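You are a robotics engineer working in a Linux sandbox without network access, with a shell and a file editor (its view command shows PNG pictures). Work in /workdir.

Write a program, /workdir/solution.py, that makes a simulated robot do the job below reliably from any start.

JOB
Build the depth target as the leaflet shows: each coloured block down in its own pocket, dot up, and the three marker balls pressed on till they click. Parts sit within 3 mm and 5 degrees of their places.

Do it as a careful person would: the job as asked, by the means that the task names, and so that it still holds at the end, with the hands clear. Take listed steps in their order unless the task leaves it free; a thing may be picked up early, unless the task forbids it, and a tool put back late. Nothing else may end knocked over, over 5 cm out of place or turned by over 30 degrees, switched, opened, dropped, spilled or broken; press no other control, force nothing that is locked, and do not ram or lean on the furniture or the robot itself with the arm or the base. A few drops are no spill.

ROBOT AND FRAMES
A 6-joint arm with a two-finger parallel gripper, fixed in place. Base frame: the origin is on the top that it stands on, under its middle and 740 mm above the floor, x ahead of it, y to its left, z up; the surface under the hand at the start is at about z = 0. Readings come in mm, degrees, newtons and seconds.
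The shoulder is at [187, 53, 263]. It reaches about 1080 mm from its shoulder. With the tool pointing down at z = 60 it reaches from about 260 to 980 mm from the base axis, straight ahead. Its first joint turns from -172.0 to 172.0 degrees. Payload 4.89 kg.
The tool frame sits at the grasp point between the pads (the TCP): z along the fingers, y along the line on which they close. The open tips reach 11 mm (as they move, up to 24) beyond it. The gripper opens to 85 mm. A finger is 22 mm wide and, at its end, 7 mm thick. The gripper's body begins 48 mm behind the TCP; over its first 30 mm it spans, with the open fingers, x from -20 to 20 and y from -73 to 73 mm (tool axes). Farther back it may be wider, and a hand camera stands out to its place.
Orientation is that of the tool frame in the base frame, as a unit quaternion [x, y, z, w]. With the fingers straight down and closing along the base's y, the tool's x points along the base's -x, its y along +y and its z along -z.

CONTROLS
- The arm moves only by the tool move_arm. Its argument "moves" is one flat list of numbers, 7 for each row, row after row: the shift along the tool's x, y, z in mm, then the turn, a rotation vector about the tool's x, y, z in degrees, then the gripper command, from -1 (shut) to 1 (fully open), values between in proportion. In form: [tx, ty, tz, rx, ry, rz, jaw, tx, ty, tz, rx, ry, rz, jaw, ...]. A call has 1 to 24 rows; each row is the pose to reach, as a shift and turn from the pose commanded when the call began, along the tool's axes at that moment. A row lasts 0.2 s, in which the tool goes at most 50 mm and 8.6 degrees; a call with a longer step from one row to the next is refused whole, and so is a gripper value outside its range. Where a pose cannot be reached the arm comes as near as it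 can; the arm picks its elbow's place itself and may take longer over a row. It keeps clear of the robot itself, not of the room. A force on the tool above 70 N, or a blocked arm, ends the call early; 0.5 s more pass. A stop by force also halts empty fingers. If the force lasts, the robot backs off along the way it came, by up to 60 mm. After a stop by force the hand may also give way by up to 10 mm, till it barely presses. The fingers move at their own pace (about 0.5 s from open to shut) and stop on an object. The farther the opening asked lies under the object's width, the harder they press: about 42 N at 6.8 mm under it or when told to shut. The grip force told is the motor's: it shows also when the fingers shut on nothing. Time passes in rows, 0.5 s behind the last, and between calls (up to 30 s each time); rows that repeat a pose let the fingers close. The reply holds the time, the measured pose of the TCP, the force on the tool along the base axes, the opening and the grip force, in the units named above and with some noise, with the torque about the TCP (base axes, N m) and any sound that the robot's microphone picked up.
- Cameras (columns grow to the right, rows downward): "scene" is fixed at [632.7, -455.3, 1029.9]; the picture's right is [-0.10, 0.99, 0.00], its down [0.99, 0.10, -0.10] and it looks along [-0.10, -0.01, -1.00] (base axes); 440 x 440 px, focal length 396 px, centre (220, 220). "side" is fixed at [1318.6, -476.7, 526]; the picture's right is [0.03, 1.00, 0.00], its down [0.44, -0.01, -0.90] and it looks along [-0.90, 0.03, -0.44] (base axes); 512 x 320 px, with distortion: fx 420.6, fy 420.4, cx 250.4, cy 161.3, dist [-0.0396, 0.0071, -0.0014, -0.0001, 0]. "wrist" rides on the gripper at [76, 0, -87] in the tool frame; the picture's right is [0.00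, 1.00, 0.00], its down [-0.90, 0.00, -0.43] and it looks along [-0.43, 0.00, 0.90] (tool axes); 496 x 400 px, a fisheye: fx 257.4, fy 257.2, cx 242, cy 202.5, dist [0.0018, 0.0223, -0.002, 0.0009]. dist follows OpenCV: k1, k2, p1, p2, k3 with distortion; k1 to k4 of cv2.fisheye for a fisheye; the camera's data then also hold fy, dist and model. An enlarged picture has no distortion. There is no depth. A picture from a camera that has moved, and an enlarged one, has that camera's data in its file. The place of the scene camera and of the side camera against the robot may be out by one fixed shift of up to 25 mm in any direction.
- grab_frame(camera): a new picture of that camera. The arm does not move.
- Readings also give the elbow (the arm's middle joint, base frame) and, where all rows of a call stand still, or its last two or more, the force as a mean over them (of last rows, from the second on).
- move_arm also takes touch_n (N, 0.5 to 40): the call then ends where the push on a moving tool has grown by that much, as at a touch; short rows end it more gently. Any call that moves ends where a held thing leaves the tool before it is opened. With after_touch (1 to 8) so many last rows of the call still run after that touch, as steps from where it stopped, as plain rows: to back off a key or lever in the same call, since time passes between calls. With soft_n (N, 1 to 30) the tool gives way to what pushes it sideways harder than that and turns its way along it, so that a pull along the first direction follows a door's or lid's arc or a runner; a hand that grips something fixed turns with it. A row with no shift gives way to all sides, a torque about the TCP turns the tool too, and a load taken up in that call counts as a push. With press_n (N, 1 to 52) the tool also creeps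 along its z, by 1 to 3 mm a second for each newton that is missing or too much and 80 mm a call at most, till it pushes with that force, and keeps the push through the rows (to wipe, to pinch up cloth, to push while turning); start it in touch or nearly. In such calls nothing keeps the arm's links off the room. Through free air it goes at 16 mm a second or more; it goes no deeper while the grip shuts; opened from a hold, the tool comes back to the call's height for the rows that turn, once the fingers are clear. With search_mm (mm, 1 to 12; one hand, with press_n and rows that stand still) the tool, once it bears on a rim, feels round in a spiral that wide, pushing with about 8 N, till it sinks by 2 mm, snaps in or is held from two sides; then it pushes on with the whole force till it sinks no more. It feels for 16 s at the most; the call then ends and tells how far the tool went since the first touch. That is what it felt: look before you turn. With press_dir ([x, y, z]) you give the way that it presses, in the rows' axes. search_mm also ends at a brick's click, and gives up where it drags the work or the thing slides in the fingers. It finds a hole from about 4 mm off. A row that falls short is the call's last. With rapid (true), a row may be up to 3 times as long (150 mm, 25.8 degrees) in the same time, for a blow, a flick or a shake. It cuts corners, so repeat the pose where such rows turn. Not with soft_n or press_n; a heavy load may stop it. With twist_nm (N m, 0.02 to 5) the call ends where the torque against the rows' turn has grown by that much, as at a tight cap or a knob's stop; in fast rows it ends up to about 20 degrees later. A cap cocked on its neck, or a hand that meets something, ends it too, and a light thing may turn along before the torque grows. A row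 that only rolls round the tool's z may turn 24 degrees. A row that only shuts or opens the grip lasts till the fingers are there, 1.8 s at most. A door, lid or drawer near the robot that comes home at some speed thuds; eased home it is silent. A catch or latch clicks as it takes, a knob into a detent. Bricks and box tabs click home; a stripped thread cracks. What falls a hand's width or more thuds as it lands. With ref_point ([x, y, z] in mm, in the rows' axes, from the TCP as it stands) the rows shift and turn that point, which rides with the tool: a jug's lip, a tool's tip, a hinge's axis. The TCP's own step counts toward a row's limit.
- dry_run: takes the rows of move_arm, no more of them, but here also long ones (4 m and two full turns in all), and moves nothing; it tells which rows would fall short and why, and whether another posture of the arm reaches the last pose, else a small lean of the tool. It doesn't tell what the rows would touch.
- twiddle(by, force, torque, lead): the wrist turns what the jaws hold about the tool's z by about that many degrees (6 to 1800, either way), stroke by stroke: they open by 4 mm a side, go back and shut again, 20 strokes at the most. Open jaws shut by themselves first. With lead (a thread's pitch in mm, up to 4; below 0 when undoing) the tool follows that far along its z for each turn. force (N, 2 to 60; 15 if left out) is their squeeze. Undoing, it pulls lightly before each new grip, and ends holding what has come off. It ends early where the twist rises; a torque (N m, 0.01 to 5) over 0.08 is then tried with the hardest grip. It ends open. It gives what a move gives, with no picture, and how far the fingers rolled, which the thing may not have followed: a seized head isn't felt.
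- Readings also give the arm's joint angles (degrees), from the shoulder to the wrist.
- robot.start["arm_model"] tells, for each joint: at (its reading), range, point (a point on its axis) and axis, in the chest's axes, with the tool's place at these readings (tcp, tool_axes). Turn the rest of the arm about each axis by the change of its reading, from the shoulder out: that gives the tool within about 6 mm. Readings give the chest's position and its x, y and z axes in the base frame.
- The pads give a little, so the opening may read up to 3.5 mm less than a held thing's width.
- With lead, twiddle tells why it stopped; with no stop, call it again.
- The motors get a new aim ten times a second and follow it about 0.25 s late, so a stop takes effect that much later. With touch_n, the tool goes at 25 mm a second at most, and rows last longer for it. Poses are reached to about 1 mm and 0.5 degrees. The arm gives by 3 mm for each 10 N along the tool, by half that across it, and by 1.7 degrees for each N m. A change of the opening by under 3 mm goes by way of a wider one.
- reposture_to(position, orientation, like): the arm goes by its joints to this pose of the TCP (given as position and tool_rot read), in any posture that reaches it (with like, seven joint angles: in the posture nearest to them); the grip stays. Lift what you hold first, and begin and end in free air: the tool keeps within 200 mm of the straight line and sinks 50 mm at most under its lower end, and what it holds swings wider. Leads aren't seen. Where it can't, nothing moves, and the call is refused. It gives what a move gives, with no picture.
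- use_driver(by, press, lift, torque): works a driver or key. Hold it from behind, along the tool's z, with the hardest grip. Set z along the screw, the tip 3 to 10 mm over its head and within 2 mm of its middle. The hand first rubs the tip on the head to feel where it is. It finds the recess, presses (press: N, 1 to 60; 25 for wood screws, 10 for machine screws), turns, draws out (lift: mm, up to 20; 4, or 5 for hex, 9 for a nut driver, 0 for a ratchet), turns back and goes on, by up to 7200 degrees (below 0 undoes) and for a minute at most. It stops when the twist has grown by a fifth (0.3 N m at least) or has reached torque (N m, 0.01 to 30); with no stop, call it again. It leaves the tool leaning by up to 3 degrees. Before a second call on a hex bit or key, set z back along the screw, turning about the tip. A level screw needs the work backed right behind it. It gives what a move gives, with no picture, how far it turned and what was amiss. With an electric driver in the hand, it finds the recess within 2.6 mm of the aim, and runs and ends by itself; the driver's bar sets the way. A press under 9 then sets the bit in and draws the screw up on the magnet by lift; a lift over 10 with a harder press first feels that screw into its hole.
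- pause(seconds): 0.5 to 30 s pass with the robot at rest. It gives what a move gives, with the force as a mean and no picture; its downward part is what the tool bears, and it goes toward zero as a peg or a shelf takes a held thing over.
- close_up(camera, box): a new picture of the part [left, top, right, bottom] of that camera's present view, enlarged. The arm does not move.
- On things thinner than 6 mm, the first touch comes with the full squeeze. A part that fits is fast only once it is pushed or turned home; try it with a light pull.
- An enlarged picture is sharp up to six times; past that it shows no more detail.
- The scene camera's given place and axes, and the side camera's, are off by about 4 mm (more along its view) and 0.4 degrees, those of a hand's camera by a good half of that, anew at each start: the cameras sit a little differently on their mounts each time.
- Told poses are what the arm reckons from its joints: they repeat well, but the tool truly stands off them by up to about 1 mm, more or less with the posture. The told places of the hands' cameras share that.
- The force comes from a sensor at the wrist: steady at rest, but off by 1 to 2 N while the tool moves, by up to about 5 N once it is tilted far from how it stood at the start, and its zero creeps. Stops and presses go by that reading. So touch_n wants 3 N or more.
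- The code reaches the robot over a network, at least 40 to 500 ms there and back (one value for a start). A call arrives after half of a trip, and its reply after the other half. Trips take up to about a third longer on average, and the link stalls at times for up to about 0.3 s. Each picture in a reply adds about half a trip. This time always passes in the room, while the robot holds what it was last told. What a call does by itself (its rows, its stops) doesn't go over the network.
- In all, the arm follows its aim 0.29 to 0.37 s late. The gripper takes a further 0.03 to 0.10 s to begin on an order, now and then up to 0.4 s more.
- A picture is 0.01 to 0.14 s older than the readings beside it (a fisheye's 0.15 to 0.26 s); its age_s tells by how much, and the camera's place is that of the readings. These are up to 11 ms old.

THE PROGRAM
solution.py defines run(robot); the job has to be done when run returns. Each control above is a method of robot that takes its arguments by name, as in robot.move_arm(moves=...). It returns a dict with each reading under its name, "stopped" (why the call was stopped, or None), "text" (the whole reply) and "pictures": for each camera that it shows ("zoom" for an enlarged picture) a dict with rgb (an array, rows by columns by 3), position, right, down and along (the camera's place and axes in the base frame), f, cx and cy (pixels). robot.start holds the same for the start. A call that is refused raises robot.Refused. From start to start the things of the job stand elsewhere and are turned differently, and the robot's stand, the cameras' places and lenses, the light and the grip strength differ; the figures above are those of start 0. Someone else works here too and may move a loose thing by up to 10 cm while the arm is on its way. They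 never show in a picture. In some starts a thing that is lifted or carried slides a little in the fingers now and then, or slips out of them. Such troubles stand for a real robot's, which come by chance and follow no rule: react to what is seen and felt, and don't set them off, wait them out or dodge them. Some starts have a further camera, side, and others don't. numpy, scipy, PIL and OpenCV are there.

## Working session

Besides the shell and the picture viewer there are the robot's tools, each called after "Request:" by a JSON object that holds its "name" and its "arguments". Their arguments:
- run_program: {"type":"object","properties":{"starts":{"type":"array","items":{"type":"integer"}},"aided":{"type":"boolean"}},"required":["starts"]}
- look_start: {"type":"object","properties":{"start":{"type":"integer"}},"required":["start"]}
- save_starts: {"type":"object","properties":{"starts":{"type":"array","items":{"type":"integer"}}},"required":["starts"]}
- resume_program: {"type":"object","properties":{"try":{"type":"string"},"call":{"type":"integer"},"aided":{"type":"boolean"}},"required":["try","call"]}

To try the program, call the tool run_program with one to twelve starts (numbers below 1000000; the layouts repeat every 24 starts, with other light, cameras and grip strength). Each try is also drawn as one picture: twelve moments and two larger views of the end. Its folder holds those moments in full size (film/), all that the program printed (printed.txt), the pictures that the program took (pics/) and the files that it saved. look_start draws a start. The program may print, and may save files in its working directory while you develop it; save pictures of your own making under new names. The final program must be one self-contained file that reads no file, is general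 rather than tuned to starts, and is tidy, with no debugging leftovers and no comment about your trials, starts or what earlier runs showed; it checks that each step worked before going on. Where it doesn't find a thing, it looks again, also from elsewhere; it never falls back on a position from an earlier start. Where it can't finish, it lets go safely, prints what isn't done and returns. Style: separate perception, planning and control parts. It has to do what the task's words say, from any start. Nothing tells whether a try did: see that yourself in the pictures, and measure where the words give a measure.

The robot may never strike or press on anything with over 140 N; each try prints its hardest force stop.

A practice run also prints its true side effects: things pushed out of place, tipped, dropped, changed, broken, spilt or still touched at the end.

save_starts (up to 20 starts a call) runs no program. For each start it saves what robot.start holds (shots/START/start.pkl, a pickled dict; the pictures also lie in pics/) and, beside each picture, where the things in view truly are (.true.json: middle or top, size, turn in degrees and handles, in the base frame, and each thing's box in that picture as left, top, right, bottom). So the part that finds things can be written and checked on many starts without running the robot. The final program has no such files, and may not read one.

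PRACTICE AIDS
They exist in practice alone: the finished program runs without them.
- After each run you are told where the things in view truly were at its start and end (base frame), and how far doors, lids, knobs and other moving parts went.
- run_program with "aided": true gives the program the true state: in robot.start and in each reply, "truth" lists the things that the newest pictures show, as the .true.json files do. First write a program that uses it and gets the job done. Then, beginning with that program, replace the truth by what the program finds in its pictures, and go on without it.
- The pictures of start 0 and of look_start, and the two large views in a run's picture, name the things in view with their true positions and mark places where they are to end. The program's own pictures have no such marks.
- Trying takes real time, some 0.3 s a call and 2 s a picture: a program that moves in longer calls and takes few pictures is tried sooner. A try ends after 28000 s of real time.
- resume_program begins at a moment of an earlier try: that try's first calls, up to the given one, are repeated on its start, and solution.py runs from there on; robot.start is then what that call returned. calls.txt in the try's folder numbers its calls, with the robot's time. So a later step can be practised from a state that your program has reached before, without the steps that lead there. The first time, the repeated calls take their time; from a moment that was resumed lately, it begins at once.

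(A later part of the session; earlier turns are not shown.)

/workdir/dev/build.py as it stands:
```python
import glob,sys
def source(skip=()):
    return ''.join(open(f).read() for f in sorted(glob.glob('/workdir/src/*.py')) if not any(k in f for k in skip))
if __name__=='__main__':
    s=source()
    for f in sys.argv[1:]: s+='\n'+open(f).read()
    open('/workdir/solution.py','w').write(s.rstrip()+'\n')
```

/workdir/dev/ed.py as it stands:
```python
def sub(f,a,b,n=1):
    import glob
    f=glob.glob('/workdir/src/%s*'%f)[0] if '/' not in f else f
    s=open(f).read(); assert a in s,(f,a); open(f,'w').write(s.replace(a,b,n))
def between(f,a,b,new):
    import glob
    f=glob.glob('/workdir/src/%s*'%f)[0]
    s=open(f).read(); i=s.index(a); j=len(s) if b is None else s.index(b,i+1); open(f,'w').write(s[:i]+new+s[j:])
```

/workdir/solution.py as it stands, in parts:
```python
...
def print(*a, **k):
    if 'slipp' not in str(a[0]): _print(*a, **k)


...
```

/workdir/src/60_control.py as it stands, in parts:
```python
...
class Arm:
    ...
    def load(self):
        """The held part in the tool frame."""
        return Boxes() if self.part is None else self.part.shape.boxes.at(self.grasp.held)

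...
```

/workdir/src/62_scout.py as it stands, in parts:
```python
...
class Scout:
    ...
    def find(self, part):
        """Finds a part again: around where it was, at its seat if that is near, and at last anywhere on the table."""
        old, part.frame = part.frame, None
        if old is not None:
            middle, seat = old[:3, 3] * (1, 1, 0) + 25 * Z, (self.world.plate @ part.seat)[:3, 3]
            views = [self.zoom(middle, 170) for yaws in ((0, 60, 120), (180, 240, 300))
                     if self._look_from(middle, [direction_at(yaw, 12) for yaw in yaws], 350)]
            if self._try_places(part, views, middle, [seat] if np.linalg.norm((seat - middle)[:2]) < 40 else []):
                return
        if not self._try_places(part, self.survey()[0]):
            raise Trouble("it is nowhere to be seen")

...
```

View /workdir/m.png

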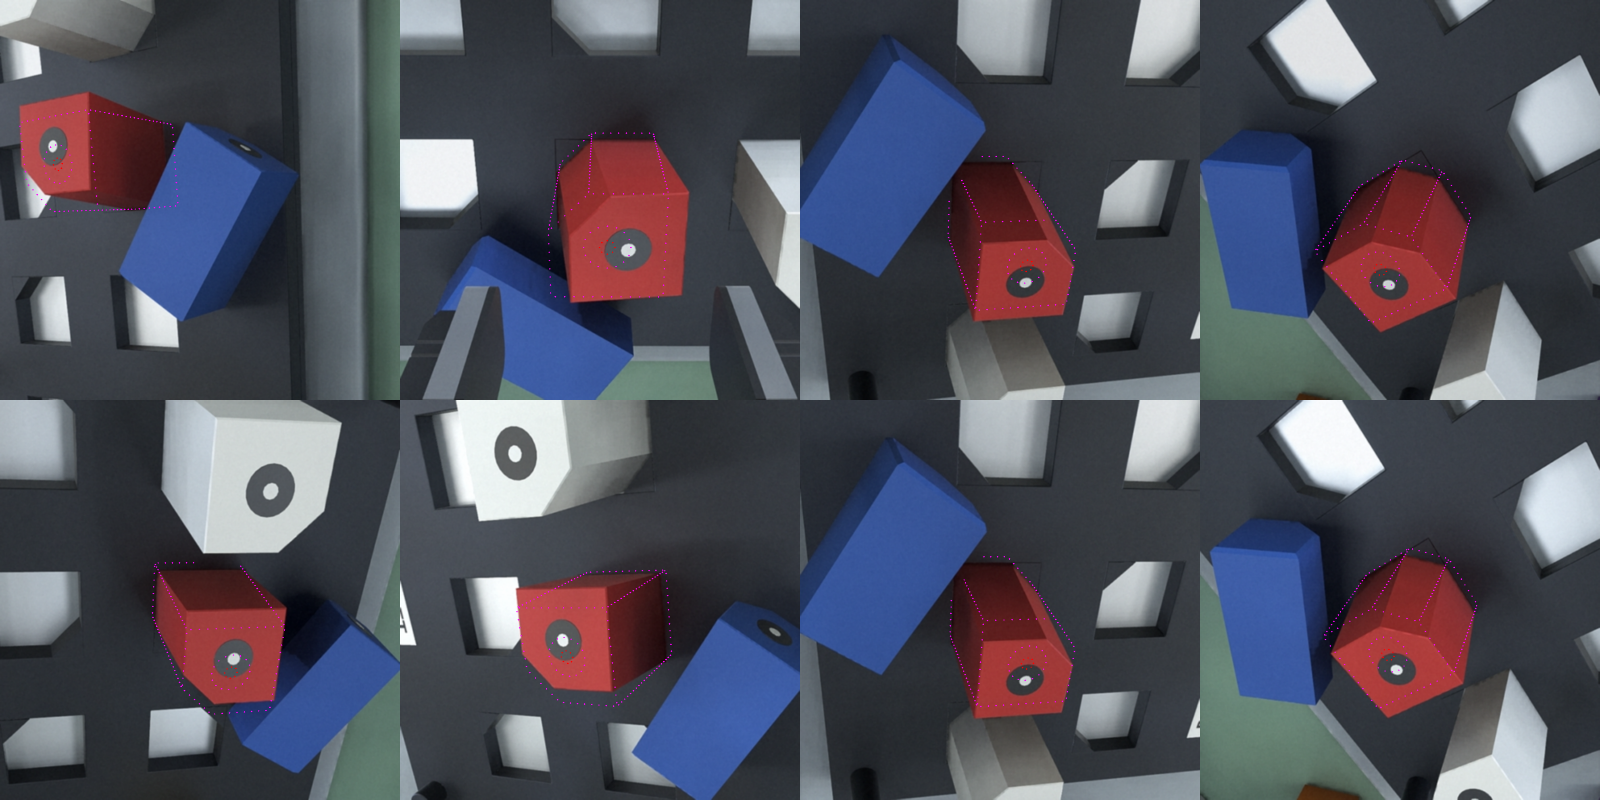

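```bash
cd /workdir && python - <<'E'
exec(open('dev/ed.py').read())
sub('62','        old, part.frame = part.frame, None\n','        old, part.frame, part.fitted = part.frame, None, False\n')
E
awk 'NR>=1122 && NR<=1225 {print NR": "$0}' runs/016_start59/log.txt | grep -v ': *\. #\|_look_anew\|=> True' | cut -c1-215 | head -60; sed -n 1283,1287p runs/016_start59/log.txt | cut -c1-200
```

```text
1122:   _carry_to_seat ball for the middle post
1124: DROP ball for the middle post [109.  83. 110.]
1126:   _carry_to_seat TROUBLE it slipped out of the fingers
1127: advance TROUBLE it slipped out of the fingers
1128: recover 
1131:   find ball for the middle post
1134:     _try_places ball for the middle post (v207 v208) [ 391.  -399.8   25. ] ([ 389.9 -399.9   74.7])
1135:       candidates grey (v207 v208) [ 391.  -399.8   25. ] -> ([ 409.2 -419.8   40.3] [ 411.5 -424.3   75.3] [ 243.5 -376.1   22. ] [ 241.  -472.3   22. ] [ 411.3 -427.9  100.3]) 0.2s
1136:       recognise grey [ 389.9 -399.9   74.7] (v207 v208) -> Fit(0.46 [394.8 -400.6 66.8 yaw129.0 lean83.9]) 0.3s
1137:       recognise grey [ 409.2 -419.8   40.3] (v207 v208) -> Fit(0.91 [408.2 -419.1 35.6 yaw-1.9 lean0.0]) 0.3s
1138:       inspect ball for the middle post [ 408.2 -419.1   35.6]
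1142:         recognise grey [ 408.2 -419.1   35.6] (v209) -> Fit(1.00 [408.1 -419.4 37.2 yaw-64.9 lean30.7]) 0.2s
1146:         recognise grey [ 408.1 -419.4   37.2] (v209 v210) -> Fit(0.98 [408.1 -419.3 37.2 yaw-85.0 lean14.8]) 0.3s
1149: advance ball for the middle post
1150:   _pick ball for the middle post
1151:     choose_grasp ball for the middle post [424.8 -419.8 175.7 yaw0.1 lean162.9] -> (Grasp(w19 slant10.0 hold0.63 at [ 0.   0.  19.4]) 33.00) 1.0s
1153:     confirm ball for the middle post
1154:       fit_shape grey [408.1 -419.3 37.2 yaw-85.0 lean14.8] (v211) (2 1.50 1 1) (1 1 0.30 1 1) -> Fit(0.98 [408.0 -420.2 37.0 yaw-85.0 lean14.8]) 0.0s
1157:     * #607 t1109 rows7 {'touch_n': 5} [406.7, -422.6, 64.4] F [-0.2, 0.1, 0.2] w 32.8 0.1  
1158:     * #608 t1111 rows5 {'touch_n': 4} [406.8, -422.9, 56.1] F [0.0, 0.0, 0.7] w 32.8 0.1  
1161:     fit_held grey [407.0 -422.1 86.7 yaw114.5 lean173.6] [0.7 0.5 19.3 yaw-159.9 lean170.0] (v212) -> Fit(0.57 [407.9 -419.4 67.0 yaw-84.9 lean18.8]) 0.2s
1163:   _carry_to_seat ball for the middle post
1165:     refit_plate [525.1 -427.3 28.5 yaw131.5 lean0.2] (v213) -> Fit(0.98 [526.2 -429.0 28.5 yaw131.6 lean0.2]) 0.0s
1166:     fit_held grey [386.2 -396.7 147.2 yaw110.0 lean164.2] [0.7 0.1 19.9 yaw-159.7 lean164.4] (v214) -> Fit(0.59 [389.7 -400.2 127.5 yaw-88.2 lean2.7]) 0.2s
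1167:     => [110.0 83.0 46.5 yaw140.0 lean0.0]
1168:   _press_ball [110.0 83.0 46.5 yaw140.0 lean0.0]
1169:     * #615 t1120 rows7 {'touch_n': 5} [388.2, -399.1, 113.7] F [-0.4, 0.4, 0.4] w 18.8 33.6  
1170:     refit_plate [526.2 -429.0 28.5 yaw131.6 lean0.2] (v215) -> Fit(0.98 [526.3 -429.1 28.7 yaw131.6 lean0.2]) 0.0s
1171:     fit_held grey [388.2 -399.1 113.7 yaw110.2 lean166.4] [0.7 0.2 20.3 yaw-160.3 lean166.9] (v216) -> Fit(0.53 [391.3 -402.0 94.0 yaw-87.9 lean1.0]) 0.2s
1173:     * #619 t1125 rows13 {'touch_n': 5} [388.4, -398.4, 92.8] F [0.1, -0.5, 1.6] w 18.8 33.4 stopped in row 13: the force on the tool changed by as much  
1174:     _height [110.0 83.0 46.5 yaw140.0 lean0.0]
1175:       fit_held grey [388.4 -398.4 92.8 yaw109.7 lean167.0] [0.7 0.5 20.2 yaw-160.7 lean167.3] (v217) -> Fit(0.72 [391.2 -401.2 73.3 yaw-88.1 lean10.3]) 0.2s
1176:       => -1.66
1177:     * #621 t1127 rows6 {'touch_n': 8} [388.4, -398.3, 92.8] F [0.4, 0.0, 1.9] w 18.8 33.6 stopped in row 5: the force on the tool changed by as much a 
1178:     * #622 t1128 rows6 {'touch_n': 14} [388.4, -398.4, 92.3] F [-1.1, 2.1, 13.7] w 18.8 34.1  
1179:   _press_ball TROUBLE it didn't click onto its post
1180: advance TROUBLE it didn't click onto its post
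1181: recover 
1184:   fit_held grey [388.5 -398.8 117.4 yaw109.7 lean167.0] [0.7 0.4 19.9 yaw-159.9 lean156.7] (v218) -> Fit(0.61 [391.4 -401.7 97.4 yaw-87.9 lean11.9]) 0.2s
1185:   _set_down ball for the middle post
1186:     plan.resting_place Grasp(w19 slant24.9 hold0.63 at [ 0.7  0.5 20.4]) -> [463.7 -204.3 28.5 yaw0.0 lean0.0] 0.1s
1188:     fit_held grey [456.5 -208.4 77.3 yaw-163.6 lean155.1] [0.7 0.5 20.4 yaw-159.9 lean155.1] (v219) -> Fit(0.67 [462.7 -204.1 59.3 yaw1.7 lean17.2]) 0.2s
1189:     * #628 t1138 rows4 {'touch_n': 5} [453.1, -210.7, 59.3] F [0.5, 0.6, -0.5] w 18.8 33.9  
1190:     * #629 t1142 rows14 {'touch_n': 3} [452.9, -210.5, 44.3] F [1.0, 0.3, -0.4] w 18.8 33.9 stopped in row 13: the force on the tool changed by as much  
1193:     locate ball for the middle post
1194:       inspect ball for the middle post [ 463.9 -204.6   29.3]
1198:         recognise grey [ 463.9 -204.6   29.3] (v220) -> Fit(0.87 [475.2 -200.0 16.7 yaw21.1 lean81.5]) 0.2s
1202:         recognise grey [ 475.2 -200.    16.7] (v220 v221) -> Fit(0.86 [473.7 -201.1 19.4 yaw20.5 lean82.7]) 0.3s
1204: advance ball for the middle post
1205:   _pick ball for the middle post
1206:     choose_grasp ball for the middle post [441.9 -193.1 151.4 yaw91.5 lean160.3] -> (Grasp(w19 slant40.0 hold0.24 at [ 6.   0.  19.4]) 33.00) 0.9s
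1208:     confirm ball for the middle post
1209:       fit_shape grey [473.7 -201.1 19.4 yaw20.5 lean82.7] (v222) (2 1.50 1 1) (1 1 0.30 1 1) -> Fit(0.92 [473.1 -200.6 19.4 yaw20.5 lean82.2]) 0.0s
1212:     * #639 t1164 rows7 {'touch_n': 5} [486.1, -196.5, 43.7] F [-1.5, 0.1, 1.8] w 33.2 0.0  
1213:     * #640 t1165 rows4 {'touch_n': 4} [481.3, -197.6, 38.2] F [-0.4, 0.7, 2.1] w 33.2 0.1  
1216:     fit_held grey [480.9 -197.6 67.9 yaw20.4 lean137.4] [6.2 0.3 19.8 yaw0.5 lean140.2] (v223) -> Fit(0.83 [472.9 -200.1 49.8 yaw20.0 lean82.4]) 0.2s
1218:   _carry_to_seat ball for the middle post
1219:   _set_down ball for the middle post
1220:     plan.resting_place Grasp(w19 slant39.8 hold0.24 at [ 6.1 -0.3 19. ]) -> [463.7 -204.3 28.5 yaw180.0 lean0.0] 0.1s
1223:     fit_held grey [480.8 -203.3 68.7 yaw-179.4 lean140.3] [6.1 -0.3 19.0 yaw0.5 lean140.2] (v224) -> Fit(0.64 [464.8 -203.1 58.9 yaw-180.0 lean0.2]) 0.2s
  _carry_to_seat ball for the short post
    . #682 t1230 rows9  [625.0, -614.2, 141.3] F [0.2, -0.6, 0.2] w 18.8 33.5  
    * #683 t1234 rows15  [548.1, -331.7, 141.7] F [0.01, 0.35, -0.11] w 26.8 0.0  {'heard': 'thud, thud'}
DROP ball for the short post [ 57. -81. 114.]
    . #684 t1236 rows4  [548.1, -331.7, 141.7] F [-0.03, 0.41, 0.0] w 0.0 27.6  
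```

```bash
cd /workdir && python dev/build.py && cp solution.py dev/solution_clean_017.py && rm -rf src_017 && cp -r src src_017 && python -c "
import ast;s=open('solution.py').read();ast.parse(s);print(len(s.split('\n')),max(map(len,s.split('\n'))),'_log' in s,'DROP' in s)"
```

```text
2033 120 False False
```

Request:
{"name": "run_program", "arguments": {"starts": [100,101,102,103,104,105,106,107,108,109,110,111]}}

```text
start 100: the program ran to its end; ended at 596 s after 336 calls; force stops 0; side effects: none; picture: runs/017_start100/film.png
truly, at the start (base frame, mm): target plate middle [505.0, -356.0, 45.0], turned 135.0 degrees; white block middle [555.0, -561.0, 43.0], turned -136.0 degrees; red block middle [246.0, -184.0, 37.0], turned -42.0 degrees; blue block middle [294.0, -368.0, 30.0], turned -71.0 degrees; yellow block middle [725.0, -407.0, 34.0], turned 12.0 degrees; green block middle [375.0, -83.0, 28.0], turned -49.0 degrees; purple block middle [597.0, -147.0, 18.0], turned 104.0 degrees; orange block middle [824.0, -462.0, 31.0], turned -58.0 degrees; teal block middle [544.0, -81.0, 15.0], turned -126.0 degrees; marker ball middle [751.0, -569.0, 9.0], turned -156.0 degrees; marker ball middle [624.0, -286.0, 24.0], turned 121.0 degrees; marker ball middle [677.0, -251.0, 24.0], turned -60.0 degrees; target kit board middle [533.0, -328.0, 5.0], turned 135.0 degrees
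truly, at the end (base frame, mm): target plate middle [505.0, -356.0, 45.0], turned 135.0 degrees; white block middle [547.0, -440.0, 51.0], turned 135.0 degrees; red block middle [505.0, -398.0, 45.0], turned 45.0 degrees; blue block middle [463.0, -356.0, 48.0], turned -135.0 degrees; yellow block middle [420.0, -313.0, 42.0], turned -45.0 degrees; green block middle [590.0, -398.0, 36.0], turned -135.0 degrees; purple block middle [548.0, -356.0, 30.0], turned 135.0 degrees; orange block middle [505.0, -313.0, 39.0], turned -45.0 degrees; teal block middle [462.0, -271.0, 33.0], turned 45.0 degrees; marker ball middle [524.0, -492.0, 86.0], turned 49.0 degrees; marker ball middle [521.0, -255.0, 56.0], turned 117.0 degrees; marker ball middle [368.0, -337.0, 71.0], turned -89.0 degrees; target kit board middle [533.0, -328.0, 5.0], turned 135.0 degrees; leaflet middle [298.0, -624.0, 133.0], turned 135.0 degrees
All parts are fitted.

start 101: the program ran to its end; ended at 722 s after 379 calls; force stops 0; side effects: none; picture: runs/017_start101/film.png
truly, at the start (base frame, mm): target plate middle [719.0, -85.0, 45.0], turned -180.0 degrees; white block middle [1008.0, -53.0, 43.0], turned -25.0 degrees; red block middle [734.0, 55.0, 37.0], turned 88.0 degrees; blue block middle [508.0, 60.0, 40.0], turned 58.0 degrees; yellow block middle [797.0, -245.0, 24.0], turned -58.0 degrees; green block middle [374.0, -131.0, 16.0], turned -37.0 degrees; purple block middle [944.0, 20.0, 22.0], turned -1.0 degrees; orange block middle [998.0, 34.0, 31.0], turned 140.0 degrees; teal block middle [654.0, -239.0, 15.0], turned -89.0 degrees; marker ball middle [890.0, -198.0, 24.0], turned 57.0 degrees; marker ball middle [394.0, 61.0, 14.0],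 turned 117.0 degrees; marker ball middle [924.0, 76.0, 24.0], turned 95.0 degrees; leaflet middle [785.0, -394.0, 133.0], turned 179.0 degrees; target kit board middle [719.0, -45.0, 5.0], turned -180.0 degrees
truly, at the end (base frame, mm): target plate middle [719.0, -85.0, 45.0], turned -180.0 degrees; white block middle [809.0, -114.0, 51.0], turned -179.0 degrees; red block middle [749.0, -115.0, 45.0], turned 90.0 degrees; blue block middle [689.0, -115.0, 48.0], turned -90.0 degrees; yellow block middle [629.0, -115.0, 42.0], turned 0.0 degrees; green block middle [809.0, -55.0, 36.0], turned -89.0 degrees; purple block middle [749.0, -54.0, 30.0], turned 179.0 degrees; orange block middle [689.0, -55.0, 39.0], turned 0.0 degrees; teal block middle [629.0, -54.0, 33.0], turned 90.0 degrees; marker ball middle [609.0, -168.0, 71.0], turned 50.0 degrees; marker ball middle [829.0, -168.0, 86.0], turned 141.0 degrees; marker ball middle [659.0, -2.0, 56.0], turned 89.0 degrees; target kit board middle [719.0, -45.0, 5.0], turned -180.0 degrees; leaflet middle [785.0, -394.0, 133.0], turned 179.0 degrees
The yellow block: it is no longer where it was.
The ball for the tall post: it turned between the fingers.
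All parts are fitted.

start 102: the program ran to its end; ended at 675 s after 352 calls; force stops 0; side effects: none; picture: runs/017_start102/film.png
truly, at the start (base frame, mm): target plate middle [379.0, -498.0, 45.0], turned 135.0 degrees; white block middle [452.0, -684.0, 43.0], turned -58.0 degrees; red block middle [171.0, -293.0, 37.0], turned -160.0 degrees; blue block middle [151.0, -427.0, 40.0], turned 53.0 degrees; yellow block middle [495.0, -634.0, 34.0], turned -109.0 degrees; green block middle [315.0, -326.0, 28.0], turned -167.0 degrees; purple block middle [599.0, -767.0, 12.0], turned 95.0 degrees; orange block middle [649.0, -601.0, 31.0], turned -85.0 degrees; teal block middle [396.0, -257.0, 25.0], turned -31.0 degrees; marker ball middle [558.0, -418.0, 24.0], turned 112.0 degrees; marker ball middle [236.0, -176.0, 14.0], turned -160.0 degrees; marker ball middle [481.0, -298.0, 9.0], turned -64.0 degrees; leaflet middle [221.0, -803.0, 133.0], turned 140.0 degrees
truly, at the end (base frame, mm): target plate middle [379.0, -498.0, 45.0], turned 135.0 degrees; white block middle [421.0, -583.0, 51.0], turned 135.0 degrees; red block middle [379.0, -540.0, 45.0], turned 45.0 degrees; blue block middle [337.0, -498.0, 48.0], turned -135.0 degrees; yellow block middle [294.0, -455.0, 42.0], turned -45.0 degrees; green block middle [464.0, -541.0, 36.0], turned -135.0 degrees; purple block middle [422.0, -498.0, 30.0], turned 134.0 degrees; orange block middle [379.0, -455.0, 39.0], turned -45.0 degrees; teal block middle [338.0, -413.0, 33.0], turned 45.0 degrees; marker ball middle [396.0, -397.0, 56.0], turned 107.0 degrees; marker ball middle [398.0, -634.0, 86.0], turned -64.0 degrees; marker ball middle [243.0, -478.0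, 71.0], turned 161.0 degrees; target kit board middle [407.0, -470.0, 5.0], turned 135.0 degrees; leaflet middle [221.0, -803.0, 133.0], turned 140.0 degrees
All parts are fitted.

start 103: the program ran to its end; ended at 632 s after 311 calls; force stops 0; side effects: none; picture: runs/017_start103/film.png
truly, at the start (base frame, mm): target plate middle [719.0, -135.0, 45.0], turned -180.0 degrees; white block middle [950.0, -295.0, 33.0], turned -131.0 degrees; red block middle [488.0, 45.0, 37.0], turned -51.0 degrees; blue block middle [537.0, -40.0, 40.0], turned 165.0 degrees; yellow block middle [1017.0, -190.0, 34.0], turned 153.0 degrees; green block middle [603.0, 42.0, 28.0], turned 113.0 degrees; purple block middle [974.0, 30.0, 22.0], turned 54.0 degrees; orange block middle [818.0, -303.0, 21.0], turned -84.0 degrees; teal block middle [569.0, -277.0, 15.0], turned -157.0 degrees; marker ball middle [859.0, 63.0, 24.0], turned 55.0 degrees; marker ball middle [671.0, 84.0, 14.0], turned -77.0 degrees; marker ball middle [747.0, 4.0, 24.0], turned 132.0 degrees; target kit board middle [719.0, -95.0, 5.0], turned -180.0 degrees
truly, at the end (base frame, mm): target plate middle [719.0, -135.0, 45.0], turned -180.0 degrees; white block middle [809.0, -165.0, 51.0], turned 180.0 degrees; red block middle [749.0, -165.0, 45.0], turned 90.0 degrees; blue block middle [689.0, -165.0, 48.0], turned -90.0 degrees; yellow block middle [629.0, -165.0, 42.0], turned 0.0 degrees; green block middle [809.0, -105.0, 36.0], turned -90.0 degrees; purple block middle [749.0, -105.0, 30.0], turned 180.0 degrees; orange block middle [689.0, -105.0, 39.0], turned 0.0 degrees; teal block middle [629.0, -105.0, 33.0], turned 90.0 degrees; marker ball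 middle [829.0, -218.0, 86.0], turned 25.0 degrees; marker ball middle [609.0, -218.0, 71.0], turned -110.0 degrees; marker ball middle [659.0, -52.0, 56.0], turned 118.0 degrees; target kit board middle [719.0, -95.0, 5.0], turned -180.0 degrees; leaflet middle [768.0, -452.0, 133.0], turned 178.0 degrees
All parts are fitted.

start 104: the program ran to its end; ended at 686 s after 349 calls; force stops 0; side effects: none; picture: runs/017_start104/film.png
truly, at the start (base frame, mm): target plate middle [570.0, 165.0, 45.0], turned -180.0 degrees; white block middle [810.0, 255.0, 43.0], turned 112.0 degrees; red block middle [310.0, 309.0, 37.0], turned 123.0 degrees; blue block middle [600.0, 3.0, 30.0], turned -4.0 degrees; yellow block middle [929.0, 293.0, 16.0], turned 130.0 degrees; green block middle [452.0, 329.0, 28.0], turned -8.0 degrees; purple block middle [912.0, 85.0, 12.0], turned -166.0 degrees; orange block middle [707.0, 15.0, 21.0], turned 172.0 degrees; teal block middle [363.0, 180.0, 25.0], turned 49.0 degrees; marker ball middle [756.0, 319.0, 24.0], turned 5.0 degrees; marker ball middle [728.0, 139.0, 24.0], turned -125.0 degrees; marker ball middle [729.0, 362.0, 24.0], turned -52.0 degrees; target kit board middle [570.0, 205.0, 5.0], turned -180.0 degrees
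truly, at the end (base frame, mm): target plate middle [570.0, 165.0, 45.0], turned 180.0 degrees; white block middle [660.0, 135.0, 51.0], turned -180.0 degrees; red block middle [600.0, 135.0, 45.0], turned 90.0 degrees; blue block middle [540.0, 135.0, 48.0], turned -90.0 degrees; yellow block middle [480.0, 135.0, 42.0], turned 0.0 degrees; green block middle [660.0, 195.0, 36.0], turned -89.0 degrees; purple block middle [600.0, 195.0, 30.0], turned 180.0 degrees; orange block middle [540.0, 195.0, 39.0], turned -1.0 degrees; teal block middle [480.0, 195.0, 33.0], turned 90.0 degrees; marker ball middle [510.0, 248.0, 56.0], turned 13.0 degrees; marker ball middle [680.0, 82.0, 86.0], turned -125.0 degrees; marker ball middle [460.0, 82.0, 71.0], turned -70.0 degrees; target kit board middle [570.0, 205.0, 5.0], turned -180.0 degrees; leaflet middle [520.0, -136.0, 133.0], turned 178.0 degrees
The yellow block: it slipped out of the fingers.
All parts are fitted.

start 105: the program ran to its end; ended at 644 s after 333 calls; force stops 0; side effects: none; picture: runs/017_start105/film.png
truly, at the start (base frame, mm): target plate middle [367.0, -545.0, 45.0], turned -57.0 degrees; white block middle [535.0, -773.0, 43.0], turned -139.0 degrees; red block middle [365.0, -289.0, 37.0], turned -112.0 degrees; blue block middle [203.0, -406.0, 40.0], turned 41.0 degrees; yellow block middle [594.0, -660.0, 34.0], turned 175.0 degrees; green block middle [305.0, -239.0, 28.0], turned -98.0 degrees; purple block middle [668.0, -643.0, 22.0], turned 88.0 degrees; orange block middle [538.0, -892.0, 15.0], turned -145.0 degrees; teal block middle [118.0, -502.0, 15.0], turned 167.0 degrees; marker ball middle [574.0, -462.0, 14.0], turned -2.0 degrees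; marker ball middle [236.0, -367.0, 24.0], turned 14.0 degrees; marker ball middle [514.0, -403.0, 14.0], turned 155.0 degrees
truly, at the end (base frame, mm): target plate middle [366.0, -545.0, 45.0], turned -57.0 degrees; white block middle [342.0, -453.0, 51.0], turned -57.0 degrees; red block middle [375.0, -504.0, 45.0], turned -147.0 degrees; blue block middle [408.0, -554.0, 48.0], turned 34.0 degrees; yellow block middle [441.0, -604.0, 42.0], turned 123.0 degrees; green block middle [292.0, -486.0, 36.0], turned 33.0 degrees; purple block middle [325.0, -536.0, 30.0], turned -58.0 degrees; orange block middle [358.0, -587.0, 39.0], turned 122.0 degrees; teal block middle [391.0, -637.0, 33.0], turned -147.0 degrees; marker ball middle [496.0, -592.0, 71.0], turned -7.0 degrees; marker ball middle [330.0, -641.0, 56.0], turned 11.0 degrees; marker ball middle [376.0, -408.0, 86.0], turned 147.0 degrees; target kit board middle [399.0, -532.0, 5.0], turned 134.0 degrees; leaflet middle [110.0, -741.0, 133.0], turned 141.0 degrees
All parts are fitted.

start 106: the program ran to its end; ended at 574 s after 317 calls; force stops 0; side effects: none; picture: runs/017_start106/film.png
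truly, at the start (base frame, mm): target plate middle [602.0, -119.0, 45.0], turned 109.0 degrees; white block middle [894.0, 59.0, 43.0], turned -160.0 degrees; red block middle [428.0, -125.0, 37.0], turned -107.0 degrees; blue block middle [408.0, -220.0, 30.0], turned 44.0 degrees; yellow block middle [852.0, -127.0, 34.0], turned -177.0 degrees; green block middle [382.0, 28.0, 28.0], turned -139.0 degrees; purple block middle [922.0, -229.0, 12.0], turned -113.0 degrees; orange block middle [963.0, -99.0, 21.0], turned -118.0 degrees; teal block middle [363.0, -72.0, 25.0], turned -29.0 degrees; marker ball middle [939.0, 11.0, 14.0], turned 140.0 degrees; marker ball middle [553.0, 101.0, 24.0], turned 24.0 degrees; marker ball middle [401.0, 90.0, 24.0], turned 68.0 degrees; leaflet middle [589.0, -392.0, 133.0], turned -180.0 degrees; target kit board middle [620.0, -45.0, 5.0], turned 180.0 degrees
truly, at the end (base frame, mm): target plate middle [602.0, -119.0, 45.0], turned 108.0 degrees; white block middle [602.0, -214.0, 51.0], turned 108.0 degrees; red block middle [583.0, -157.0, 45.0], turned 18.0 degrees; blue block middle [564.0, -100.0, 48.0], turned -162.0 degrees; yellow block middle [545.0, -43.0, 42.0], turned -72.0 degrees; green block middle [659.0, -195.0, 36.0], turned -161.0 degrees; purple block middle [640.0, -138.0, 30.0], turned 109.0 degrees; orange block middle [621.0, -81.0, 39.0], turned -72.0 degrees; teal block middle [602.0, -24.0, 33.0], turned 19.0 degrees; marker ball middle [558.0, -250.0, 86.0], turned 108.0 degrees; marker ball middle [662.0, -36.0, 56.0], turned 2.0 degrees; marker ball middle [488.0, -41.0, 71.0], turned 56.0 degrees; target kit board middle [620.0, -45.0, 5.0], turned -180.0 degrees; leaflet middle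 [589.0, -392.0, 133.0], turned -180.0 degrees
The yellow block: it is no longer where it was.
All parts are fitted.

start 107: the program ran to its end; ended at 764 s after 382 calls; force stops 0; side effects: none; picture: runs/017_start107/film.png
truly, at the start (base frame, mm): target plate middle [522.0, -427.0, 45.0], turned 132.0 degrees; white block middle [373.0, -564.0, 33.0], turned -180.0 degrees; red block middle [347.0, -346.0, 37.0], turned -95.0 degrees; blue block middle [265.0, -365.0, 40.0], turned 163.0 degrees; yellow block middle [530.0, -708.0, 24.0], turned 69.0 degrees; green block middle [233.0, -437.0, 18.0], turned -14.0 degrees; purple block middle [651.0, -665.0, 22.0], turned -142.0 degrees; orange block middle [650.0, -295.0, 16.0], turned 73.0 degrees; teal block middle [329.0, -460.0, 25.0], turned -5.0 degrees; marker ball middle [666.0, -757.0, 24.0], turned -160.0 degrees; marker ball middle [401.0, -186.0, 24.0], turned 30.0 degrees; marker ball middle [611.0, -284.0, 14.0], turned -12.0 degrees
truly, at the end (base frame, mm): target plate middle [522.0, -427.0, 45.0], turned 132.0 degrees; white block middle [559.0, -514.0, 51.0], turned 132.0 degrees; red block middle [520.0, -469.0, 45.0], turned 42.0 degrees; blue block middle [479.0, -424.0, 48.0], turned -139.0 degrees; yellow block middle [439.0, -380.0, 42.0], turned -48.0 degrees; green block middle [604.0, -474.0, 36.0], turned -138.0 degrees; purple block middle [564.0, -429.0, 30.0], turned 131.0 degrees; orange block middle [524.0, -385.0, 39.0], turned -49.0 degrees; teal block middle [485.0, -339.0, 33.0], turned 42.0 degrees; marker ball middle [387.0, -400.0, 71.0], turned 66.0 degrees; marker ball middle [544.0, -327.0, 56.0], turned 22.0 degrees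; marker ball middle [533.0, -564.0, 86.0], turned -40.0 degrees; target kit board middle [547.0, -469.0, 5.0], turned 135.0 degrees; leaflet middle [332.0, -735.0, 133.0], turned 136.0 degrees
The ball for the middle post: it didn't click onto its post.
All parts are fitted.

start 108: the program ran to its end; ended at 819 s after 373 calls; force stops 0; side effects: none; picture: runs/017_start108/film.png
truly, at the start (base frame, mm): target plate middle [449.0, -499.0, 45.0], turned 135.0 degrees; white block middle [719.0, -706.0, 33.0], turned -116.0 degrees; red block middle [339.0, -626.0, 27.0], turned -82.0 degrees; blue block middle [225.0, -535.0, 15.0], turned 122.0 degrees; yellow block middle [654.0, -793.0, 24.0], turned 28.0 degrees; green block middle [211.0, -464.0, 18.0], turned 131.0 degrees; purple block middle [595.0, -648.0, 22.0], turned -35.0 degrees; orange block middle [497.0, -698.0, 31.0], turned 100.0 degrees; teal block middle [303.0, -177.0, 15.0], turned -40.0 degrees; marker ball middle [454.0, -733.0, 14.0], turned 168.0 degrees; marker ball middle [706.0, -489.0, 24.0], turned -125.0 degrees; marker ball middle [511.0, -383.0, 24.0], turned 86.0 degrees; leaflet middle [248.0, -750.0, 133.0], turned 136.0 degrees; target kit board middle [477.0, -470.0, 5.0], turned 135.0 degrees
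truly, at the end (base frame, mm): target plate middle [449.0, -498.0, 45.0], turned 135.0 degrees; white block middle [491.0, -584.0, 51.0], turned 135.0 degrees; red block middle [449.0, -541.0, 45.0], turned 45.0 degrees; blue block middle [406.0, -498.0, 48.0], turned -135.0 degrees; yellow block middle [364.0, -456.0, 42.0], turned -45.0 degrees; green block middle [534.0, -541.0, 36.0], turned -135.0 degrees; purple block middle [492.0, -499.0, 30.0], turned 135.0 degrees; orange block middle [449.0, -456.0, 39.0], turned -45.0 degrees; teal block middle [406.0, -414.0, 33.0], turned 45.0 degrees; marker ball middle [468.0, -635.0, 86.0], turned 176.0 degrees; marker ball middle [313.0, -479.0, 71.0], turned -145.0 degrees; marker ball middle [465.0, -397.0, 56.0], turned 87.0 degrees; target kit board middle [477.0, -470.0, 5.0], turned 135.0 degrees; leaflet middle [248.0, -750.0, 133.0], turned 136.0 degrees
The yellow block: it is no longer where it was.
All parts are fitted.

start 109: the program ran to its end; ended at 668 s after 331 calls; force stops 0; side effects: none; picture: runs/017_start109/film.png
truly, at the start (base frame, mm): target plate middle [670.0, -135.0, 45.0], turned 180.0 degrees; white block middle [1027.0, -191.0, 33.0], turned 25.0 degrees; red block middle [471.0, -67.0, 37.0], turned -30.0 degrees; blue block middle [314.0, 4.0, 16.0], turned 89.0 degrees; yellow block middle [725.0, -288.0, 24.0], turned 27.0 degrees; green block middle [338.0, -116.0, 22.0], turned 62.0 degrees; purple block middle [590.0, 3.0, 22.0], turned 132.0 degrees; orange block middle [858.0, -101.0, 31.0], turned 129.0 degrees; teal block middle [481.0, 44.0, 25.0], turned 118.0 degrees; marker ball middle [963.0, -131.0, 24.0], turned -136.0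 degrees; marker ball middle [865.0, 44.0, 24.0], turned 158.0 degrees; marker ball middle [485.0, -254.0, 24.0], turned -10.0 degrees; leaflet middle [756.0, -467.0, 133.0], turned 179.0 degrees; target kit board middle [670.0, -95.0, 5.0], turned 180.0 degrees
truly, at the end (base frame, mm): target plate middle [670.0, -135.0, 45.0], turned 180.0 degrees; white block middle [760.0, -165.0, 51.0], turned 180.0 degrees; red block middle [700.0, -165.0, 45.0], turned 90.0 degrees; blue block middle [640.0, -165.0, 48.0], turned -90.0 degrees; yellow block middle [580.0, -165.0, 42.0], turned 0.0 degrees; green block middle [760.0, -105.0, 36.0], turned -89.0 degrees; purple block middle [700.0, -105.0, 30.0], turned -180.0 degrees; orange block middle [640.0, -105.0, 39.0], turned 0.0 degrees; teal block middle [580.0, -105.0, 33.0], turned 90.0 degrees; marker ball middle [780.0, -218.0, 86.0], turned -140.0 degrees; marker ball middle [610.0, -52.0, 56.0], turned 142.0 degrees; marker ball middle [560.0, -218.0, 71.0], turned -1.0 degrees; target kit board middle [670.0, -95.0, 5.0], turned -180.0 degrees; leaflet middle [756.0, -467.0, 133.0], turned 179.0 degrees
All parts are fitted.

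start 110: the program ran to its end; ended at 788 s after 350 calls; force stops 0; side effects: none; picture: runs/017_start110/film.png
truly, at the start (base frame, mm): target plate middle [705.0, -179.0, 45.0], turned -83.0 degrees; white block middle [969.0, -262.0, 43.0], turned 72.0 degrees; red block middle [542.0, -61.0, 37.0], turned 22.0 degrees; blue block middle [628.0, 90.0, 16.0], turned 97.0 degrees; yellow block middle [1029.0, -139.0, 28.0], turned 42.0 degrees; green block middle [335.0, -2.0, 18.0], turned 18.0 degrees; purple block middle [872.0, -224.0, 22.0], turned 119.0 degrees; orange block middle [940.0, -173.0, 31.0], turned 133.0 degrees; teal block middle [546.0, -248.0, 25.0], turned 130.0 degrees; marker ball middle [866.0, 20.0, 24.0], turned -72.0 degrees; marker ball middle [466.0, 0.0, 24.0], turned -113.0 degrees; marker ball middle [917.0, -38.0, 24.0], turned -64.0 degrees; target kit board middle [694.0, -124.0, 5.0], turned -177.0 degrees
truly, at the end (base frame, mm): target plate middle [705.0, -179.0, 45.0], turned -83.0 degrees; white block middle [723.0, -86.0, 51.0], turned -83.0 degrees; red block middle [731.0, -145.0, 45.0], turned -173.0 degrees; blue block middle [739.0, -206.0, 48.0], turned 7.0 degrees; yellow block middle [746.0, -265.0, 42.0], turned 97.0 degrees; green block middle [664.0, -94.0, 36.0], turned 7.0 degrees; purple block middle [671.0, -153.0, 30.0], turned -83.0 degrees; orange block middle [679.0, -213.0, 39.0], turned 98.0 degrees; teal block middle [687.0, -273.0, 33.0], turned -173.0 degrees; marker ball middle [774.0, -60.0, 86.0], turned -71.0 degrees; marker ball middle [801.0, -278.0, 71.0], turned -128.0 degrees; marker ball middle [630.0, -249.0, 56.0], turned -84.0 degrees; target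 kit board middle [694.0, -124.0, 5.0], turned -177.0 degrees; leaflet middle [750.0, -465.0, 133.0], turned 177.0 degrees
All parts are fitted.

start 111: the program ran to its end; ended at 637 s after 365 calls; force stops 0; side effects: none; picture: runs/017_start111/film.png
truly, at the start (base frame, mm): target plate middle [769.0, -134.0, 45.0], turned -180.0 degrees; white block middle [924.0, -297.0, 33.0], turned 51.0 degrees; red block middle [561.0, 46.0, 37.0], turned -1.0 degrees; blue block middle [447.0, -301.0, 15.0], turned 145.0 degrees; yellow block middle [1025.0, -153.0, 34.0], turned 149.0 degrees; green block middle [500.0, -87.0, 28.0], turned 148.0 degrees; purple block middle [947.0, -3.0, 22.0], turned 165.0 degrees; orange block middle [1003.0, -283.0, 21.0], turned -141.0 degrees; teal block middle [682.0, -275.0, 15.0], turned 111.0 degrees; marker ball middle [931.0, -56.0, 24.0], turned -162.0 degrees; marker ball middle [968.0, -184.0, 24.0], turned -80.0 degrees; marker ball middle [547.0, -147.0, 24.0], turned -72.0 degrees; leaflet middle [685.0, -438.0, 133.0], turned -179.0 degrees
truly, at the end (base frame, mm): target plate middle [769.0, -134.0, 45.0], turned -180.0 degrees; white block middle [858.0, -164.0, 51.0], turned -180.0 degrees; red block middle [799.0, -164.0, 45.0], turned 90.0 degrees; blue block middle [739.0, -164.0, 48.0], turned -90.0 degrees; yellow block middle [679.0, -165.0, 42.0], turned 0.0 degrees; green block middle [858.0, -104.0, 36.0], turned -90.0 degrees; purple block middle [799.0, -104.0, 30.0], turned -180.0 degrees; orange block middle [738.0, -104.0, 39.0], turned 0.0 degrees; teal block middle [679.0, -104.0, 33.0], turned 90.0 degrees; marker ball middle [709.0, -51.0, 56.0],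 turned -162.0 degrees; marker ball middle [659.0, -217.0, 71.0], turned -90.0 degrees; marker ball middle [879.0, -217.0, 86.0], turned -79.0 degrees; target kit board middle [769.0, -94.0, 5.0], turned -180.0 degrees; leaflet middle [685.0, -438.0, 133.0], turned -179.0 degrees
The ball for the tall post: it didn't click onto its post.
All parts are fitted.
```

```bash
cd /workdir; ls runs/017_start107 | head; ls runs/017_start107/pics | wc -l; tail -n 5 runs/017_start107/calls.txt | cut -c1-250; grep -l "didn't click\|turned between" runs/01[0-6]_*/printed.txt; ls runs/017_start107/pics | tail -5
```

```text
calls.txt
film
film.png
pics
printed.txt
solution.py
304
378 754.6 s close_up
379 759.7 s move_arm
380 759.9 s close_up
381 762.1 s move_arm
382 763.4 s move_arm
runs/016_start59/printed.txt
424_zoom.png
426_zoom.json
426_zoom.png
428_zoom.json
428_zoom.png
```

View /workdir/runs/017_start107/film.png

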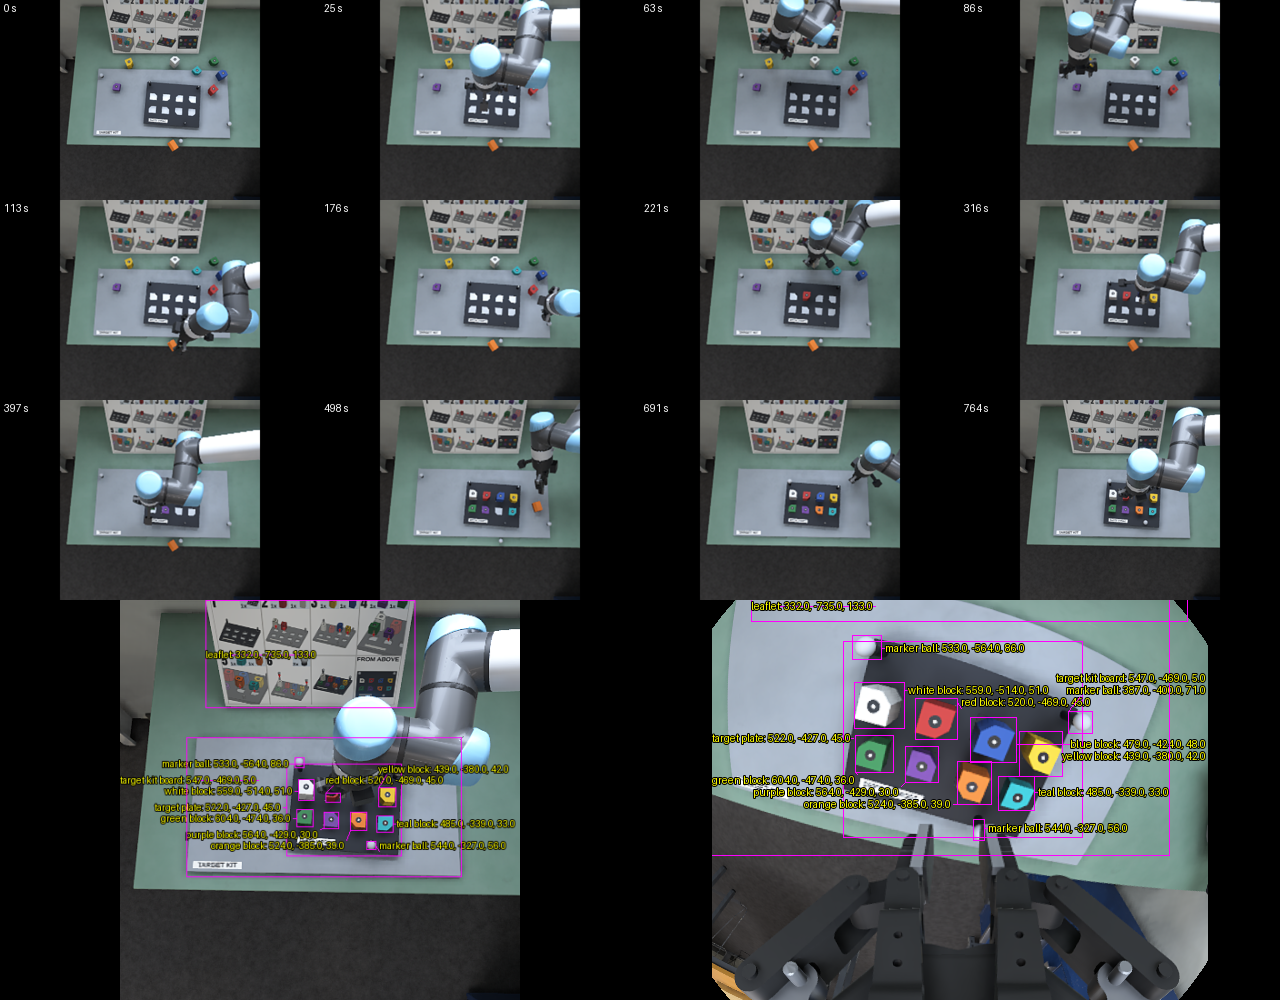

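```bash
cd /workdir && python dev/build.py dev/trace.py
```

```text
(no output)
```

Request:
{"name": "run_program", "arguments": {"starts": [101,107,111]}}

```text
start 101: the program ran to its end; ended at 724 s after 356 calls; force stops 0; side effects: none; picture: runs/018_start101/film.png
truly, at the start (base frame, mm): target plate middle [719.0, -85.0, 45.0], turned -180.0 degrees; white block middle [1008.0, -53.0, 43.0], turned -25.0 degrees; red block middle [734.0, 55.0, 37.0], turned 88.0 degrees; blue block middle [508.0, 60.0, 40.0], turned 58.0 degrees; yellow block middle [797.0, -245.0, 24.0], turned -58.0 degrees; green block middle [374.0, -131.0, 16.0], turned -37.0 degrees; purple block middle [944.0, 20.0, 22.0], turned -1.0 degrees; orange block middle [998.0, 34.0, 31.0], turned 140.0 degrees; teal block middle [654.0, -239.0, 15.0], turned -89.0 degrees; marker ball middle [890.0, -198.0, 24.0], turned 57.0 degrees; marker ball middle [394.0, 61.0, 14.0], turned 117.0 degrees; marker ball middle [924.0, 76.0, 24.0], turned 95.0 degrees; leaflet middle [785.0, -394.0, 133.0], turned 179.0 degrees; target kit board middle [719.0, -45.0, 5.0], turned -180.0 degrees
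truly, at the end (base frame, mm): target plate middle [719.0, -85.0, 45.0], turned -180.0 degrees; white block middle [809.0, -115.0, 51.0], turned -180.0 degrees; red block middle [749.0, -115.0, 45.0], turned 90.0 degrees; blue block middle [689.0, -115.0, 48.0], turned -90.0 degrees; yellow block middle [629.0, -115.0, 42.0], turned 1.0 degrees; green block middle [809.0, -54.0, 36.0], turned -90.0 degrees; purple block middle [749.0, -55.0, 30.0], turned 179.0 degrees; orange block middle [689.0, -55.0, 39.0], turned 0.0 degrees; teal block middle [629.0, -54.0, 33.0], turned 90.0 degrees; marker ball middle [829.0, -168.0, 86.0], turned 58.0 degrees; marker ball middle [609.0, -168.0, 71.0], turned 94.0 degrees; marker ball middle [659.0, -2.0, 56.0], turned 81.0 degrees; target kit board middle [719.0, -45.0, 5.0], turned -180.0 degrees; leaflet middle [785.0, -394.0, 133.0], turned 179.0 degrees
All parts are fitted.

start 107: the program ran to its end; ended at 706 s after 341 calls; force stops 0; side effects: none; picture: runs/018_start107/film.png
truly, at the start (base frame, mm): target plate middle [522.0, -427.0, 45.0], turned 132.0 degrees; white block middle [373.0, -564.0, 33.0], turned -180.0 degrees; red block middle [347.0, -346.0, 37.0], turned -95.0 degrees; blue block middle [265.0, -365.0, 40.0], turned 163.0 degrees; yellow block middle [530.0, -708.0, 24.0], turned 69.0 degrees; green block middle [233.0, -437.0, 18.0], turned -14.0 degrees; purple block middle [651.0, -665.0, 22.0], turned -142.0 degrees; orange block middle [650.0, -295.0, 16.0], turned 73.0 degrees; teal block middle [329.0, -460.0, 25.0], turned -5.0 degrees; marker ball middle [666.0, -757.0, 24.0], turned -160.0 degrees; marker ball middle [401.0, -186.0, 24.0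], turned 30.0 degrees; marker ball middle [611.0, -284.0, 14.0], turned -12.0 degrees
truly, at the end (base frame, mm): target plate middle [522.0, -427.0, 45.0], turned 132.0 degrees; white block middle [559.0, -514.0, 51.0], turned 132.0 degrees; red block middle [520.0, -469.0, 45.0], turned 42.0 degrees; blue block middle [480.0, -425.0, 48.0], turned -139.0 degrees; yellow block middle [440.0, -380.0, 42.0], turned -48.0 degrees; green block middle [604.0, -474.0, 36.0], turned -138.0 degrees; purple block middle [564.0, -430.0, 30.0], turned 131.0 degrees; orange block middle [525.0, -384.0, 39.0], turned -49.0 degrees; teal block middle [484.0, -340.0, 33.0], turned 41.0 degrees; marker ball middle [387.0, -400.0, 71.0], turned 81.0 degrees; marker ball middle [544.0, -327.0, 56.0], turned 29.0 degrees; marker ball middle [533.0, -564.0, 86.0], turned -33.0 degrees; target kit board middle [547.0, -469.0, 5.0], turned 135.0 degrees; leaflet middle [332.0, -735.0, 133.0], turned 136.0 degrees
The orange block: it slipped out of the fingers.
All parts are fitted.

start 111: the program ran to its end; ended at 718 s after 375 calls; force stops 0; side effects: none; picture: runs/018_start111/film.png
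truly, at the start (base frame, mm): target plate middle [769.0, -134.0, 45.0], turned -180.0 degrees; white block middle [924.0, -297.0, 33.0], turned 51.0 degrees; red block middle [561.0, 46.0, 37.0], turned -1.0 degrees; blue block middle [447.0, -301.0, 15.0], turned 145.0 degrees; yellow block middle [1025.0, -153.0, 34.0], turned 149.0 degrees; green block middle [500.0, -87.0, 28.0], turned 148.0 degrees; purple block middle [947.0, -3.0, 22.0], turned 165.0 degrees; orange block middle [1003.0, -283.0, 21.0], turned -141.0 degrees; teal block middle [682.0, -275.0, 15.0], turned 111.0 degrees; marker ball middle [931.0, -56.0, 24.0], turned -162.0 degrees; marker ball middle [968.0, -184.0, 24.0], turned -80.0 degrees; marker ball middle [547.0, -147.0, 24.0], turned -72.0 degrees; leaflet middle [685.0, -438.0, 133.0], turned -179.0 degrees
truly, at the end (base frame, mm): target plate middle [769.0, -134.0, 45.0], turned 180.0 degrees; white block middle [859.0, -164.0, 51.0], turned 180.0 degrees; red block middle [799.0, -164.0, 45.0], turned 90.0 degrees; blue block middle [738.0, -164.0, 48.0], turned -90.0 degrees; yellow block middle [679.0, -164.0, 42.0], turned 0.0 degrees; green block middle [858.0, -104.0, 36.0], turned -90.0 degrees; purple block middle [799.0, -104.0, 30.0], turned 180.0 degrees; orange block middle [739.0, -104.0, 39.0], turned -1.0 degrees; teal block middle [678.0, -104.0, 33.0], turned 90.0 degrees; marker ball middle [659.0, -217.0, 71.0], turned -178.0 degrees; marker ball middle [709.0, -51.0, 56.0], turned -63.0 degrees; marker ball middle [879.0, -217.0, 86.0], turned -52.0 degrees; target kit board middle [769.0, -94.0, 5.0], turned -180.0 degrees; leaflet middle [685.0, -438.0, 133.0], turned -179.0 degrees
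All parts are fitted.
```

```bash
cd /workdir && cat > /tmp/a.py <<'E'
import sys,glob,cv2,json,numpy as np
rows=[]
for s in (107,111,101):
    fs=sorted(glob.glob('runs/017_start%d/pics/*_zoom.png'%s))
    ims=[]
    for f in fs[-36:-3]:
        j=json.load(open(f[:-4]+'.json')); im=cv2.resize(cv2.imread(f),(140,140),interpolation=cv2.INTER_AREA)
        cv2.putText(im,f.split('/')[-1][:3],(2,12),0,0.4,(0,255,255),1); ims.append(im)
    rows+=[np.hstack(ims[k:k+11]) for k in range(0,33,11)]
cv2.imwrite('m.png',np.vstack(rows))
E
python /tmp/a.py
```

```text
(no output)
```

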